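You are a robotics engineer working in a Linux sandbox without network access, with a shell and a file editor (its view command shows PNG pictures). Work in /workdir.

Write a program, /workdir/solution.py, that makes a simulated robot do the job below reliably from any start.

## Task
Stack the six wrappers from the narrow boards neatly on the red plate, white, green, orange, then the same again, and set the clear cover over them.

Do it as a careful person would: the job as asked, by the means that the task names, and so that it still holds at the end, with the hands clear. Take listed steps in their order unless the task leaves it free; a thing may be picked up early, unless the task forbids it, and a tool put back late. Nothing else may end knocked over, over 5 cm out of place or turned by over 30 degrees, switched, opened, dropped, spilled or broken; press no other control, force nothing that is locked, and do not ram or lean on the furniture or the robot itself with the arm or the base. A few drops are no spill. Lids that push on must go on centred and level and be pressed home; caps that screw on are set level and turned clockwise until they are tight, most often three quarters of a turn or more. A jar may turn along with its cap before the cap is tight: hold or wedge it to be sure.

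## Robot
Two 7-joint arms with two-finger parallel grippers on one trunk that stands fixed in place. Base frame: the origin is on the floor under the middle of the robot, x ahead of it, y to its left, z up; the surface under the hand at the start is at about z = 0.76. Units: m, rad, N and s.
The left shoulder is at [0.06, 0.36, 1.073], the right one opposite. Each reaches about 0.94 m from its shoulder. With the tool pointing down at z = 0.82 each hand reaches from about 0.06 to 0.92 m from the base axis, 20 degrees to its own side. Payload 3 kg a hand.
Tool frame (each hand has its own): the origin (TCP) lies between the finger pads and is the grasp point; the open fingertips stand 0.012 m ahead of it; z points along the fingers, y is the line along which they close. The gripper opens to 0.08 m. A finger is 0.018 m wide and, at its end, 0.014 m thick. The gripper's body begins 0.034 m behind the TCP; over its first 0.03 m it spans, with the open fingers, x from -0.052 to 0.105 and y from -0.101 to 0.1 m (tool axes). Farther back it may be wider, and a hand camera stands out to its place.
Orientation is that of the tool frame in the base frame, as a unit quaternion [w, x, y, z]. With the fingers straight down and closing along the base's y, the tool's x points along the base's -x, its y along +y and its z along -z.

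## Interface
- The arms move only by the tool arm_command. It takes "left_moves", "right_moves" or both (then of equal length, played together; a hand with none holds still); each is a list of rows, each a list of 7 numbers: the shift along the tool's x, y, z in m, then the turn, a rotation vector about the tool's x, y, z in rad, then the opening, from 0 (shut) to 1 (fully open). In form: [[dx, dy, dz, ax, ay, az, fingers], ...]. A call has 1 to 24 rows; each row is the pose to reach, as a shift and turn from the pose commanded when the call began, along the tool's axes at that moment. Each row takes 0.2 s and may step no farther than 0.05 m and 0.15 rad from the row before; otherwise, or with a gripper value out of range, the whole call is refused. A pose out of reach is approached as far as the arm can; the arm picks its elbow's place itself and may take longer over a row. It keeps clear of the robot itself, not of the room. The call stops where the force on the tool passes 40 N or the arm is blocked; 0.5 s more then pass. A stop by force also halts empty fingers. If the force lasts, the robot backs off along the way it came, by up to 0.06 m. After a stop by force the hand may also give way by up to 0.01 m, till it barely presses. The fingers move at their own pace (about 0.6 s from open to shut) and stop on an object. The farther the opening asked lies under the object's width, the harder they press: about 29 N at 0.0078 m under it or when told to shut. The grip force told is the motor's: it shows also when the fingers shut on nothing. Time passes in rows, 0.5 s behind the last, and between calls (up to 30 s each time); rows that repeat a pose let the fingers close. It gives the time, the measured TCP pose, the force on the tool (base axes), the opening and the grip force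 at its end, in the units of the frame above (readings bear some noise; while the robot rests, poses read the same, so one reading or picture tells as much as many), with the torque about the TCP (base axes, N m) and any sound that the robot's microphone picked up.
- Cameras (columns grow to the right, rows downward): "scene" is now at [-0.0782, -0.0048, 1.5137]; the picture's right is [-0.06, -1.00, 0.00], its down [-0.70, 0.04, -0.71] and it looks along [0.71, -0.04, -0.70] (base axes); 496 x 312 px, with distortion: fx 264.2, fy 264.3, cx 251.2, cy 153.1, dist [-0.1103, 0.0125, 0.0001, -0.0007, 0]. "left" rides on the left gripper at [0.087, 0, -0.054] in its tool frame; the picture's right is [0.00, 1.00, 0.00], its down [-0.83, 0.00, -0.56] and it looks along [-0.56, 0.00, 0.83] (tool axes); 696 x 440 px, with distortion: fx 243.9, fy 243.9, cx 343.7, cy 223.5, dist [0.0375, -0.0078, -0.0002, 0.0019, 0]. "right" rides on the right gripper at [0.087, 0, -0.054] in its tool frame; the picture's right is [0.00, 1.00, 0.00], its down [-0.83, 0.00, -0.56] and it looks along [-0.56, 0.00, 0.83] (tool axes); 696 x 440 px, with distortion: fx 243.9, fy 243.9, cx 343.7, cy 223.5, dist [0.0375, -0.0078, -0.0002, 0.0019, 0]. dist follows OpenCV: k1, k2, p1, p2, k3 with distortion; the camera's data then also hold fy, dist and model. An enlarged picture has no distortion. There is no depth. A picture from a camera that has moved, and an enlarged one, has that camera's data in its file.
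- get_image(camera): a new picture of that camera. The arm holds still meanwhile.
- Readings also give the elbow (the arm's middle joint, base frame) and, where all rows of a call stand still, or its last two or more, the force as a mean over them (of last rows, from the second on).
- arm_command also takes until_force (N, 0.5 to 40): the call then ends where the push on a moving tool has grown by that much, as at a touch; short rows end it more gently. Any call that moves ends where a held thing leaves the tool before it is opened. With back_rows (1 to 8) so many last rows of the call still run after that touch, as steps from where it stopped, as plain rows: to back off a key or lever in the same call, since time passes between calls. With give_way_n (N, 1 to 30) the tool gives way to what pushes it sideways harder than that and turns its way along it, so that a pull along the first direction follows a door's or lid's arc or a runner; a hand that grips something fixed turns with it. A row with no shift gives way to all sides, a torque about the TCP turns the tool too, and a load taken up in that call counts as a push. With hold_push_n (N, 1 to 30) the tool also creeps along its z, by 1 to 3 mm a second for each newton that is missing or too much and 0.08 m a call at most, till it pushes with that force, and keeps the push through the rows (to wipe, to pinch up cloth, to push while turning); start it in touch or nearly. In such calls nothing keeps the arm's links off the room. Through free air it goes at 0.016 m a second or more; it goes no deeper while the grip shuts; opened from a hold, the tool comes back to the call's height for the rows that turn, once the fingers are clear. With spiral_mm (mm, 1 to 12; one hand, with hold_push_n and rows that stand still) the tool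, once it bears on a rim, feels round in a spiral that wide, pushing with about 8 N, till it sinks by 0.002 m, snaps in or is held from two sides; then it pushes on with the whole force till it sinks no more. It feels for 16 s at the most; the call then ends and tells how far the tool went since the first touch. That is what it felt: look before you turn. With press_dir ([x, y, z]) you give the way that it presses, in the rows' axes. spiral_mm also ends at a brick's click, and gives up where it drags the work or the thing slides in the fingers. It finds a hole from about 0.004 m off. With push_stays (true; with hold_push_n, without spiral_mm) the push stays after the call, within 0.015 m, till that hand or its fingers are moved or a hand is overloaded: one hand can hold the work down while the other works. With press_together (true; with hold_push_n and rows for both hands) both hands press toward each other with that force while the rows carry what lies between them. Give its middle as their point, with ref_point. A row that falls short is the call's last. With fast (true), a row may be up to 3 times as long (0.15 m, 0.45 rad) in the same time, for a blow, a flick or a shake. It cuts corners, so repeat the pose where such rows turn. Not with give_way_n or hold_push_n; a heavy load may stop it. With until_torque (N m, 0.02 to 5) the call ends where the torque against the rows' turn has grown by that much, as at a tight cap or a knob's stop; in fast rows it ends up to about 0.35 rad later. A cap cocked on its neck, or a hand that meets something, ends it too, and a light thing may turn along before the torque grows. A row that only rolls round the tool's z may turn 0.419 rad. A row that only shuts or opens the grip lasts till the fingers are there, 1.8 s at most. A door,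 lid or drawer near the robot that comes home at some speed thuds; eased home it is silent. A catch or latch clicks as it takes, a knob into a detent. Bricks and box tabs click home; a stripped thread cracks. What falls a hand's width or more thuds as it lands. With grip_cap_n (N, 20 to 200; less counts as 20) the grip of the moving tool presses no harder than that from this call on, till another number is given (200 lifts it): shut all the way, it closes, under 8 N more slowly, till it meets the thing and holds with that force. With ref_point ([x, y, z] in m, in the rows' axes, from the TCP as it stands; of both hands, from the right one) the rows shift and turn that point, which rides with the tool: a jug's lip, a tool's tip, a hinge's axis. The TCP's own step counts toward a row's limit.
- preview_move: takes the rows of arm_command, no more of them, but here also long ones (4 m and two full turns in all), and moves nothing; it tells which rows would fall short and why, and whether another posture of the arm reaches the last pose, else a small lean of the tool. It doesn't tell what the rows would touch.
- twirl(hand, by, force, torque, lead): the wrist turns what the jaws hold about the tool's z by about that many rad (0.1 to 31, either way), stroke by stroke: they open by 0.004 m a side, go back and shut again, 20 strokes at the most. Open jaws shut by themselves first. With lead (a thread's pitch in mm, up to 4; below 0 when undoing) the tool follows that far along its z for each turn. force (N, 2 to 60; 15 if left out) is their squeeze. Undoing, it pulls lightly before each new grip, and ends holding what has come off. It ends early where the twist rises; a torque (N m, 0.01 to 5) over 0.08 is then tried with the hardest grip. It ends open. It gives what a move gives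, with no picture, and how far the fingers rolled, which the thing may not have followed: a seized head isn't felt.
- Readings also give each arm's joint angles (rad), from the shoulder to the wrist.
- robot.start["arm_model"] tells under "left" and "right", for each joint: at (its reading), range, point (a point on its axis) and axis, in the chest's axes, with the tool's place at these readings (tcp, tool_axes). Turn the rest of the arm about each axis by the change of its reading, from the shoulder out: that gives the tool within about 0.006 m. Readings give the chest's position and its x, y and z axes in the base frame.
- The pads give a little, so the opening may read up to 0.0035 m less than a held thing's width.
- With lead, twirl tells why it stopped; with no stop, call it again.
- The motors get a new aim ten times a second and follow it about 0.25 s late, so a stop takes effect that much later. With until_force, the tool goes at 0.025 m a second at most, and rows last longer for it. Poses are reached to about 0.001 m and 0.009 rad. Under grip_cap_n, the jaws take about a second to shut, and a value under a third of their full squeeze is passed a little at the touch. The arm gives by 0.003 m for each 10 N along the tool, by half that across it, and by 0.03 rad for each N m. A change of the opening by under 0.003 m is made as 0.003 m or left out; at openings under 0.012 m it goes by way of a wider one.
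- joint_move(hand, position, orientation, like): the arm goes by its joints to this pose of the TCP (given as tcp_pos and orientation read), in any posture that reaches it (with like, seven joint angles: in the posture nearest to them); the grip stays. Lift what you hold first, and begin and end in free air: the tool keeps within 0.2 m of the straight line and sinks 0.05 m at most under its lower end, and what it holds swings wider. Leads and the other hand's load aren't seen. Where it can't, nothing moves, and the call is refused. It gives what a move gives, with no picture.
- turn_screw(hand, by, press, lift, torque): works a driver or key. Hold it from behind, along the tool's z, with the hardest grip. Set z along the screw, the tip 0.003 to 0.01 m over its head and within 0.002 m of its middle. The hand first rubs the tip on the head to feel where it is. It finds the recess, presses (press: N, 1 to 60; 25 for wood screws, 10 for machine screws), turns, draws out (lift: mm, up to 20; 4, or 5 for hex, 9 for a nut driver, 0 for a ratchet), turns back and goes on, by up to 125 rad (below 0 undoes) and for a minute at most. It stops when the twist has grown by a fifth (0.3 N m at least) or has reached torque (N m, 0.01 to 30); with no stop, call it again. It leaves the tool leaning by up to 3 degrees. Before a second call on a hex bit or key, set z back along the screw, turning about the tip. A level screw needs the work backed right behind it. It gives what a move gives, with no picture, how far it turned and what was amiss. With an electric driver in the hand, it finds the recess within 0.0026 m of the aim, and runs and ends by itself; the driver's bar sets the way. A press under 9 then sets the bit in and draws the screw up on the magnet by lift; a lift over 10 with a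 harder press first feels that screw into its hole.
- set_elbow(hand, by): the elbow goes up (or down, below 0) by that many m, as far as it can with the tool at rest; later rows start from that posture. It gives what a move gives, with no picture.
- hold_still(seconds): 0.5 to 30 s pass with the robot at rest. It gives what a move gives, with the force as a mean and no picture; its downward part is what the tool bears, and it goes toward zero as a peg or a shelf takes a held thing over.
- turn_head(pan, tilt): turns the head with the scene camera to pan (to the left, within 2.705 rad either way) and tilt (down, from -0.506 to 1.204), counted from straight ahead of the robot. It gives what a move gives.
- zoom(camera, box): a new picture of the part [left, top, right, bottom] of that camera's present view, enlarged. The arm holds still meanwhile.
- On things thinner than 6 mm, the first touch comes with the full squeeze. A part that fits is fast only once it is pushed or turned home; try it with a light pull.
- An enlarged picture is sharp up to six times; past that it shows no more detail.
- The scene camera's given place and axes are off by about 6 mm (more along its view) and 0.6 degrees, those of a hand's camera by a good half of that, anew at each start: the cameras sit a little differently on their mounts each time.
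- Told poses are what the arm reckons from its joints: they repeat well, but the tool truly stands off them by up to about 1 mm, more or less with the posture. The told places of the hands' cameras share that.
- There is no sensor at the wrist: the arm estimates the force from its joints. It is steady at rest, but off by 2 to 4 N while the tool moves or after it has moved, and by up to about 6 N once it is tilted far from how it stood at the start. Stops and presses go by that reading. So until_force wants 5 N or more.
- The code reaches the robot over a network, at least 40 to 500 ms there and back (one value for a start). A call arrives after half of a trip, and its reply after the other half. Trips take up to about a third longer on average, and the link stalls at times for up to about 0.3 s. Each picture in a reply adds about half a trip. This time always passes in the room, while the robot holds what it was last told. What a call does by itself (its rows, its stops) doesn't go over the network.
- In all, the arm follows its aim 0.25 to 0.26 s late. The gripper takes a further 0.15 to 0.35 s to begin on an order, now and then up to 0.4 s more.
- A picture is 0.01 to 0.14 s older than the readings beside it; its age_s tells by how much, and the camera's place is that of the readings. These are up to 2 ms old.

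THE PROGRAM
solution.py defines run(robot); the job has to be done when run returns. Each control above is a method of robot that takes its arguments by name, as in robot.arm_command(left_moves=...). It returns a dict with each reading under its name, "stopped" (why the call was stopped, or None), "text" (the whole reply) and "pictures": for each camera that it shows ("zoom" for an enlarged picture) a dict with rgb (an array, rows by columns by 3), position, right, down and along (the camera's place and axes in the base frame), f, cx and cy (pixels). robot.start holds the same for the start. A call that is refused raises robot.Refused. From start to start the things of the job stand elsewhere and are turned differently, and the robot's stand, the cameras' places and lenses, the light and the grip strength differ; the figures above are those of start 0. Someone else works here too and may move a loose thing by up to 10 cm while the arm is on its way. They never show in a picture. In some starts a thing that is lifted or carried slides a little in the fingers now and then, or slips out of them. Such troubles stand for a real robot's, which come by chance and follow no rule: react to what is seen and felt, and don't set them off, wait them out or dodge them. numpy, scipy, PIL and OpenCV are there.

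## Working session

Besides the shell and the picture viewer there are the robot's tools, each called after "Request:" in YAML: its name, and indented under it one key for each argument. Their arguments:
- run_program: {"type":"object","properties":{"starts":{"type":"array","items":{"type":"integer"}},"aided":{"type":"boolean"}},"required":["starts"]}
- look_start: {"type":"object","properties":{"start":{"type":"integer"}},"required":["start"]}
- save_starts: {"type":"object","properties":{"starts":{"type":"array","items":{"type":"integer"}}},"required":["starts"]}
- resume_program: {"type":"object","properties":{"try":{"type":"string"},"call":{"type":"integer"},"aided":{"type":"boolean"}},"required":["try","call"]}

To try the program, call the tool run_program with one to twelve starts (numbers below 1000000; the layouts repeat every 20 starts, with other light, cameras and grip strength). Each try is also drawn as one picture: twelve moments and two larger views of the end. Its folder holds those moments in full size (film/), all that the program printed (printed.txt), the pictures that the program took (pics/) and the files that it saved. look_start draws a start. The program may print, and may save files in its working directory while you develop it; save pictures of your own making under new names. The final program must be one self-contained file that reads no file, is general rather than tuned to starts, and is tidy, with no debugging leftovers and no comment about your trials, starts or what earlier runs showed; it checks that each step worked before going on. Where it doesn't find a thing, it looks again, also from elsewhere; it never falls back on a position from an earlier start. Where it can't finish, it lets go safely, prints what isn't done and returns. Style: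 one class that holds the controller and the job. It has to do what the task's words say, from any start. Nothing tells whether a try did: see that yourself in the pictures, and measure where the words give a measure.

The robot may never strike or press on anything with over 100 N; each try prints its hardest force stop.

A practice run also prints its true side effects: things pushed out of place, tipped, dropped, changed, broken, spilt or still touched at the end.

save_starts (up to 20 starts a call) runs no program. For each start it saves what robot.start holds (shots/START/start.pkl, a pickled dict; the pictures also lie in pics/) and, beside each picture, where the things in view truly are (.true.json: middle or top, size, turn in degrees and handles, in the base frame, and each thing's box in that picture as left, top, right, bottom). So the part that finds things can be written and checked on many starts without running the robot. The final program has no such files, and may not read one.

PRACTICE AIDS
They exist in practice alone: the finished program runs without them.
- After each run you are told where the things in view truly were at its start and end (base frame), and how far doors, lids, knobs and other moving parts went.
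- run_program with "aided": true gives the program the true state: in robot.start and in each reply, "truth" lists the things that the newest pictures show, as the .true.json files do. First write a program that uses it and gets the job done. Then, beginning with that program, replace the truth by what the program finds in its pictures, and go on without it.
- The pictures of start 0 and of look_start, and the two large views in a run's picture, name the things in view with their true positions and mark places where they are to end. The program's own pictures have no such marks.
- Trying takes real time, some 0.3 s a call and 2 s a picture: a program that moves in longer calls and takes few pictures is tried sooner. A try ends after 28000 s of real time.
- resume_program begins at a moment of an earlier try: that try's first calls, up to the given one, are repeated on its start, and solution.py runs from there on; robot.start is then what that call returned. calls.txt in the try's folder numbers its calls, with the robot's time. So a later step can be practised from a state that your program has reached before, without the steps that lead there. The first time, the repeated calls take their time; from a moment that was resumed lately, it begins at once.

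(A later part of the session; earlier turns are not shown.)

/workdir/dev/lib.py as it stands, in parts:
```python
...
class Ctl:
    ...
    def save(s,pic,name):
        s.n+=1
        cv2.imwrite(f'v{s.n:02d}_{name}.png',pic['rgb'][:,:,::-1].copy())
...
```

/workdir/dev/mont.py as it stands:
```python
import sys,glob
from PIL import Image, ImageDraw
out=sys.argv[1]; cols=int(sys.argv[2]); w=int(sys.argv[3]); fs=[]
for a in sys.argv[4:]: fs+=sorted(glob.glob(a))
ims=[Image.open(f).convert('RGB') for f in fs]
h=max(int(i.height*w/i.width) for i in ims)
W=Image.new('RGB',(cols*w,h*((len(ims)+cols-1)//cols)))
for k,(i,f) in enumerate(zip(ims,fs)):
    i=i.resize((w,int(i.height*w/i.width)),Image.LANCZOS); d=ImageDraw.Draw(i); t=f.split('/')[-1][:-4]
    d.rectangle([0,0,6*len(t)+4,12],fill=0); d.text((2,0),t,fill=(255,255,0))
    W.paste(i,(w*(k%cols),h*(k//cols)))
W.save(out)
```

View /workdir/runs/036_start574/film.png

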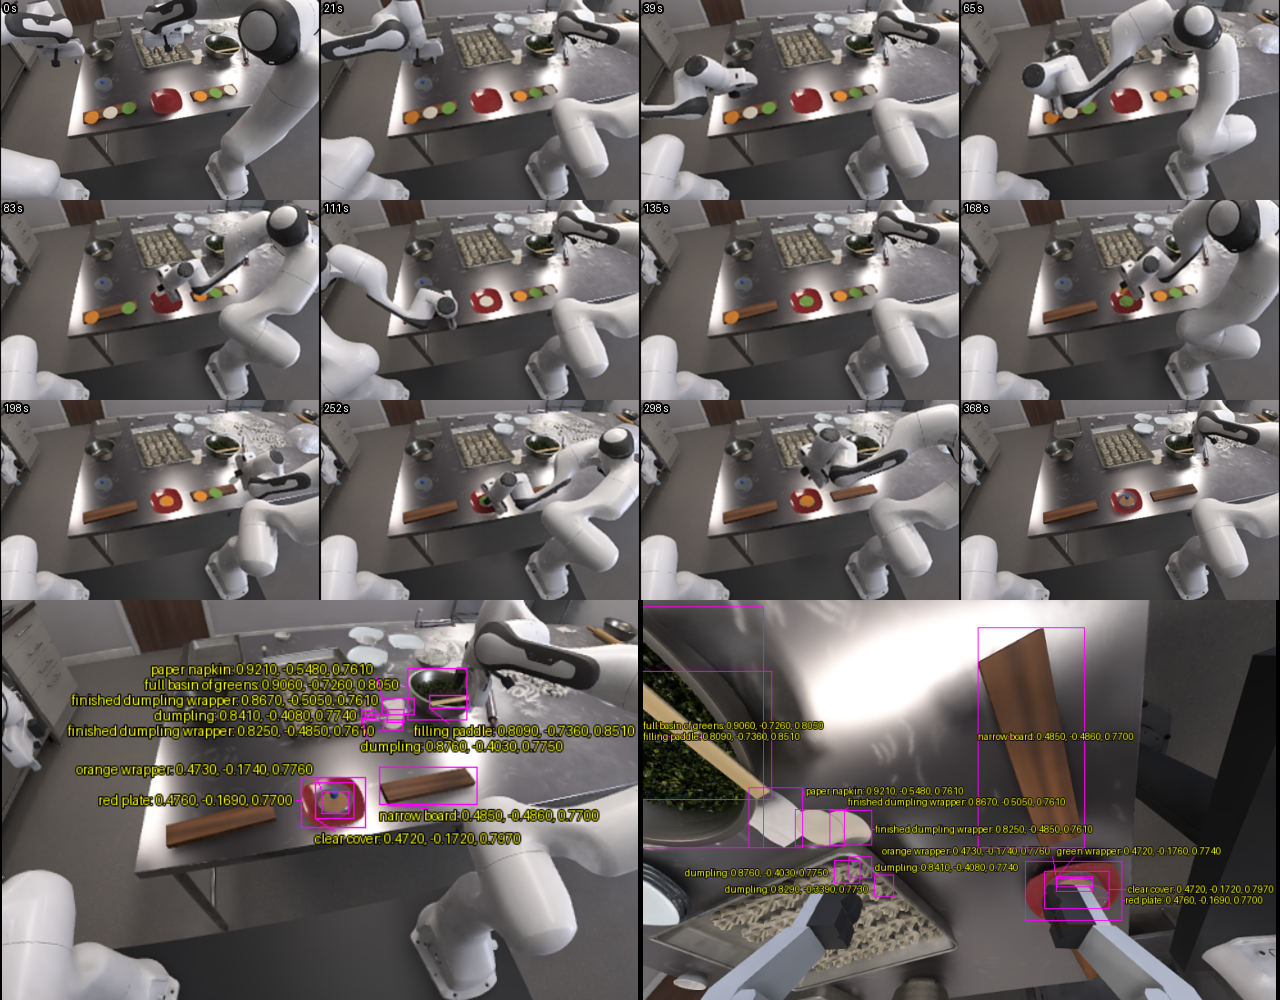

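```bash
cd /workdir && cat > dev/tail.py <<'EOF'
import glob,sys,json,numpy as np
from PIL import Image,ImageDraw
D=sorted(glob.glob('runs/'+sys.argv[1])); ims=[]
for d in D:
    L=[l.split() for l in open(d+'/calls.txt') if l[0].isdigit()]
    print(d[5:],''.join({'arm_command':'.','joint_move':'J','get_image':'I'}.get(l[3],'?') for l in L))
    p=sorted(glob.glob(d+'/pics/*.png'))[-1]; im=Image.open(p).convert('RGB').crop((184,130,504,440)); ImageDraw.Draw(im).text((4,4),d[9:],fill='yellow'); ims.append(im)
M=Image.new('RGB',(320*4,310*((len(ims)+3)//4)))
for i,im in enumerate(ims): M.paste(im,(320*(i%4),310*(i//4)))
M.save(sys.argv[2])
EOF
python dev/tail.py '036_*' pics/end036.png; python dev/tail.py '035_*' /tmp/x.png
```

```text
036_start400 .J..J.III.J.I.J..J.I.J..J.I.I.I.I.J..J.I.I.I.I.I.....I..I.I.J.I.....I..I.I.J.I.....I..I.I.J.I.....I..I.I.J..J.I.....I..I.I.J..J.I.....I..I.II.J..J.I.I.....I.....J..J.I.I.J.
036_start422 .J..J.III.J.I.J..J.I.J.I..J.I.I.I.I.J..I.I.I.I.J.I.....I..I.I.J.I.....I..I.I.J.I.....I..I..I..I.I.J.I.....I..I..I..I.I.J.I.....I..I.I.J.I.....I..I.II.J.I.I.....I.....I.I.J.
036_start443 .J..J.III.J.I.J.I.I.I.I.J..J.I.I.I.I.I.....I..I.I.J.I.....I..I.I.J.I.....I..I.I.J..J.I.....I..I.I.J..J.I.....I..I.I.J..J.I.....I..I.II.J.I.I.....I.....J..J.I.I.J.
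036_start464 .J..J.III.J.I.I.I.I.I.J..I.I.I.I.J.I.....I..I.I.J..J.I.....I..I.I.J..J.I.....I..I.I.J.I.I.....I..I.I.J.I.....I..I.I.J.I.....I..I.II.J..J.I.I.....I.....J..J.I.I.J.
036_start486 .J..J.III.J.I.J.I.I.I.I.J..I.I.I.I.I.....I..I..I..I.I.J.I.....I..I.I.J.I.....I..I.I.J.I.I.....I..I.I.J.I.....I..I.I.J.I.....I..I.II.J..J.I.I.....I.....J..J.I.I.J.
036_start508 .J..J.III.J.I.J.I.I.I.I.J..J.I.I.I.I.I.....I..I..I..I.I.J.I.....I..I.I.J.I.....I..I.I.J.I.....I..I.I.J.I.....I..I..I..I.I.J.I.I.....I..I.II.J..J.I.I.....I.....J..J.I.I.J.
036_start530 .J..J.III.J.I.I.I.I.I.J..I.I.I.I.J.I.....I..I.I.J.I.....I..I.I.J.I.....I..I.I.J.I.....I..I.I.J.I.....I..I.I.J.I.....I..I.II.J..J.I.I.....I.....J..J.I.I.J.
036_start553 .J..J.III.J.I.J.I.I.I.I.J..I.I.I.I.J.I.....I..I.I.J.I.....I..I.I.J.I.....I..I.I.J.I.....I..I.I.J.I.....I..I.I.J.I.....I..I..I..I.II.J..J.I.I.....I.....J..J.I.I.J.
036_start574 .J..J.III.J.I.I.I.I.I.J..I.I.I.I.J.I.....I..I.I.J..J.I.....I..I.I.J..J.I.....I..I..I..I.I.J.I.....I..I..I..I.I.J.I.....I..I..I..I.I.J.I.....I..I.II.J..J.I.I.......I.I.....I.....J..J.I.I.J.
036_start596 .J..J.III.J.I.I.I.I.I.J..I.I.I.I.I.....I..I.I.J.I.....I..I.I.J.I.....I..I.I.J.I.....I..I.I.J..J.I.....I..I.I.J..J.I.....I..I.II.J..J.I.I.....I.....J..J.I.I.J.
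036_start617 .J..J.III.J.I.I.I.I.I.J..I.I.I.I.I.....I..I.I.J.I.....I..I.I.J.I.....I..I.I.J.I.....I..I.I.J.I.....I..I.I.J.I.....I..I.II.J.I.I.....I.....I.I.J.
036_start639 .J..J.III.J.I.I.I.I.I.J..I.I.I.I.I.....I..I.I.J.I.....I..I.I.J.I.....I..I.I.J.I.....I..I.I.J.I.....I..I.I.J.I.....I..I.II.J..J.I.I......I.I.........J..J.I.I.....I.....I.I.J.
035_start28 .J..J.III.J.I.J.I.I.I.I.J..I.I.I.I.I.....I..I.I.J.I.....I..I.I.J.I.....I..I..I..I.I.J.I.....I..I.I.J.I.....I..I.I.J.I.....I..I.II.J..J.I.I.....I.....J..J.I.I.J.
035_start33 .J..J.III.J.I.J.I.I.I.I.J..I.I.I.I.J.I.....I..I.I.J.I.....I..I.I.J.I.....I..I.I.J.I.....I..I..I..I.I.J.I.....I..I.I.J.I.....I..I.II.J.I.I.....I.....I.I.J.
035_start41 .J..J.III.J.I.I.I.I.I.J..I.I.I.I.I.....I..I.I.J.I.....I..I.I.J.I.....I..I.I.J.I.....I..I.I.J..J.I.....I..I.I.J..J.I.....I..I..I..I.II.J..J.I.I.....I.....J..J.I.I.J.
035_start57 .J..J.III.J.I.I.I.I.I.J..I.I.I.I.I.....I..I..I..I.I.J.I.....I..I.I.J.I.J.I.....I..I..I..I.I.J.I.....I..I.I.J.I.....I..I.I.J.I.....I..I.II.J.I.I.....I.....I.I.J.
035_start59 .J..J.III.J.I.I.I.I.I.J..I.I.I.I.I.....I.I..I.I.J.I.....I..I.I.J.I.I.....I..I.I.J.I.I.....I..I.I.J.I.....I..I.I.J.I.I.....I..I.II.J.I.I.J..J.I.I.....I.....J..J.I.I.J.
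035_start62 .J..J.III.J.I.J..J.I.J.I..J.I.I.I.I.J..I.I.I.I.J.I.....I..I.I.J.I.....I..I.I.J.I.....I..I.I.J.I.....I..I..I..I.I.J.I.....I..I.I.J.I.....I..I.II.J.I.I.....I.....I.I.J.
035_start64 .J..J.III.J.I.I.I.I.I.J..I.I.I.I.J.I.....I..I.I.J..J.I.....I..I.I.J..J.I.....I..I.I.J.I.....I..I.I.J.I.....I..I.I.J.I.....I..I.II.J..J.I.I.....I.....J..J.I.I.J.
035_start74 .J..J.III.J.I.I.I.I.I.J..I.I.I.I.J.I.....I.I..I.I.J..J.I.....I..I.I.J..J.I.....I..I.I.J.I.I.....I..I.I.J.I.....I..I.I.J..J.I.J..J.I.....I..I.II.J..J.I.I.....I.....J..J.I.I.J.
```

View /workdir/pics/end036.png

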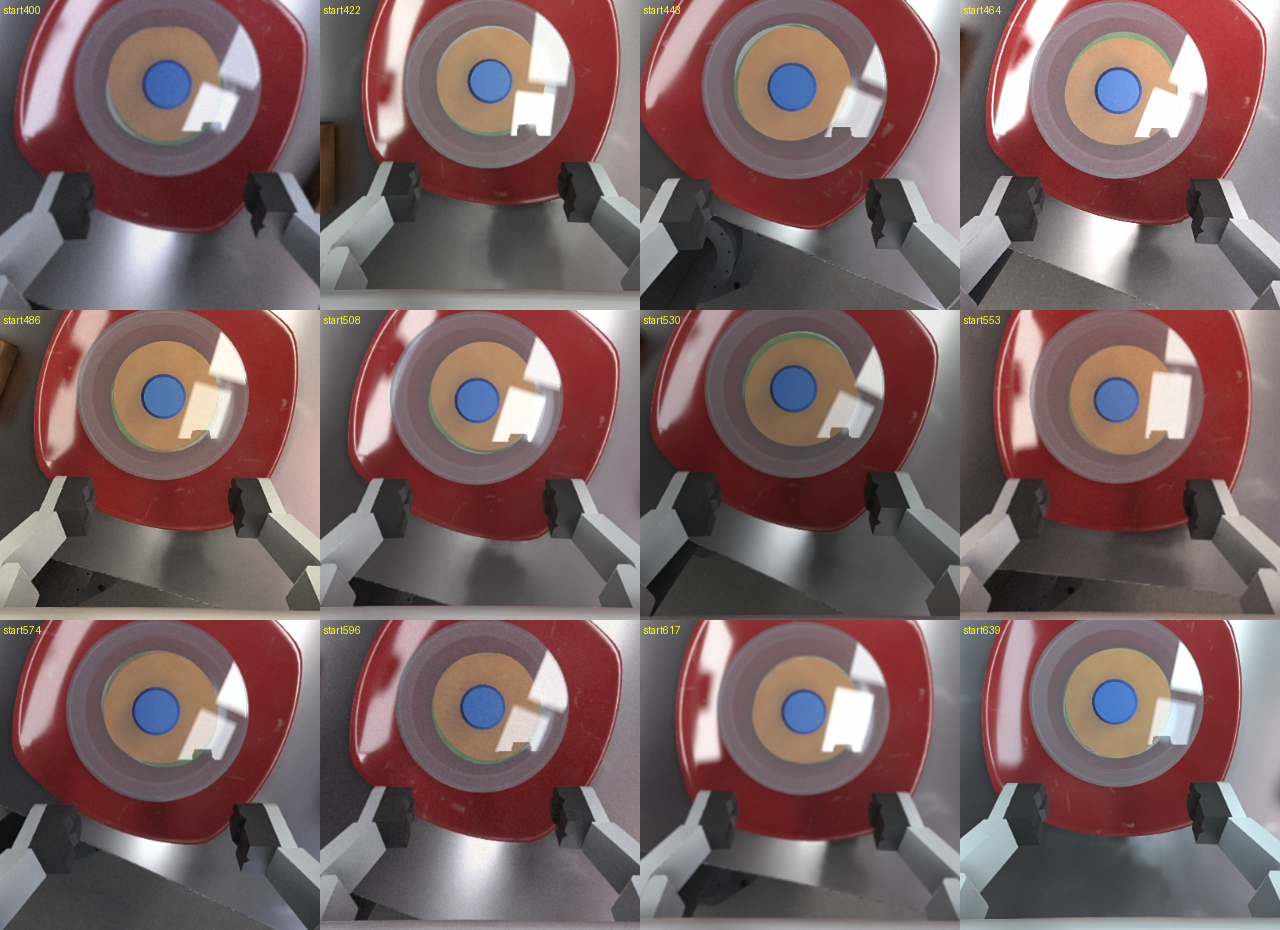

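```bash
cd /workdir && python dev/mont.py pics/regrip036.png 5 340 $(ls runs/036_start574/pics/*.png | tail -7 | head -5) $(ls runs/036_start639/pics/*.png | tail -9 | head -5); ls runs/036_start574/pics/*.png | tail -7 | head -5; ls runs/036_start639/pics/*.png | tail -9 | head -5; sed -n 156,166p runs/036_start574/calls.txt | tr '\n' ';'; echo; sed -n 128,140p runs/036_start639/calls.txt | tr '\n' ';'
```

```text
runs/036_start574/pics/188_left.png
runs/036_start574/pics/190_left.png
runs/036_start574/pics/199_left.png
runs/036_start574/pics/201_left.png
runs/036_start574/pics/208_left.png
runs/036_start639/pics/159_left.png
runs/036_start639/pics/161_left.png
runs/036_start639/pics/169_left.png
runs/036_start639/pics/171_left.png
runs/036_start639/pics/188_right.png
156 311.1 s get_image;157 312.6 s arm_command;158 314.7 s arm_command;159 316.8 s arm_command;160 318.2 s arm_command;161 320.3 s arm_command;162 322.5 s arm_command;163 324.2 s arm_command;164 324.5 s get_image;165 326.4 s arm_command;166 326.6 s get_image;
128 263.5 s get_image;129 265.5 s arm_command;130 265.9 s get_image;131 267.4 s arm_command;132 269.5 s arm_command;133 271.8 s arm_command;134 273.3 s arm_command;135 275.6 s arm_command;136 277.3 s arm_command;137 277.7 s get_image;138 279.6 s arm_command;139 280.0 s get_image;140 281.6 s arm_command;
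```

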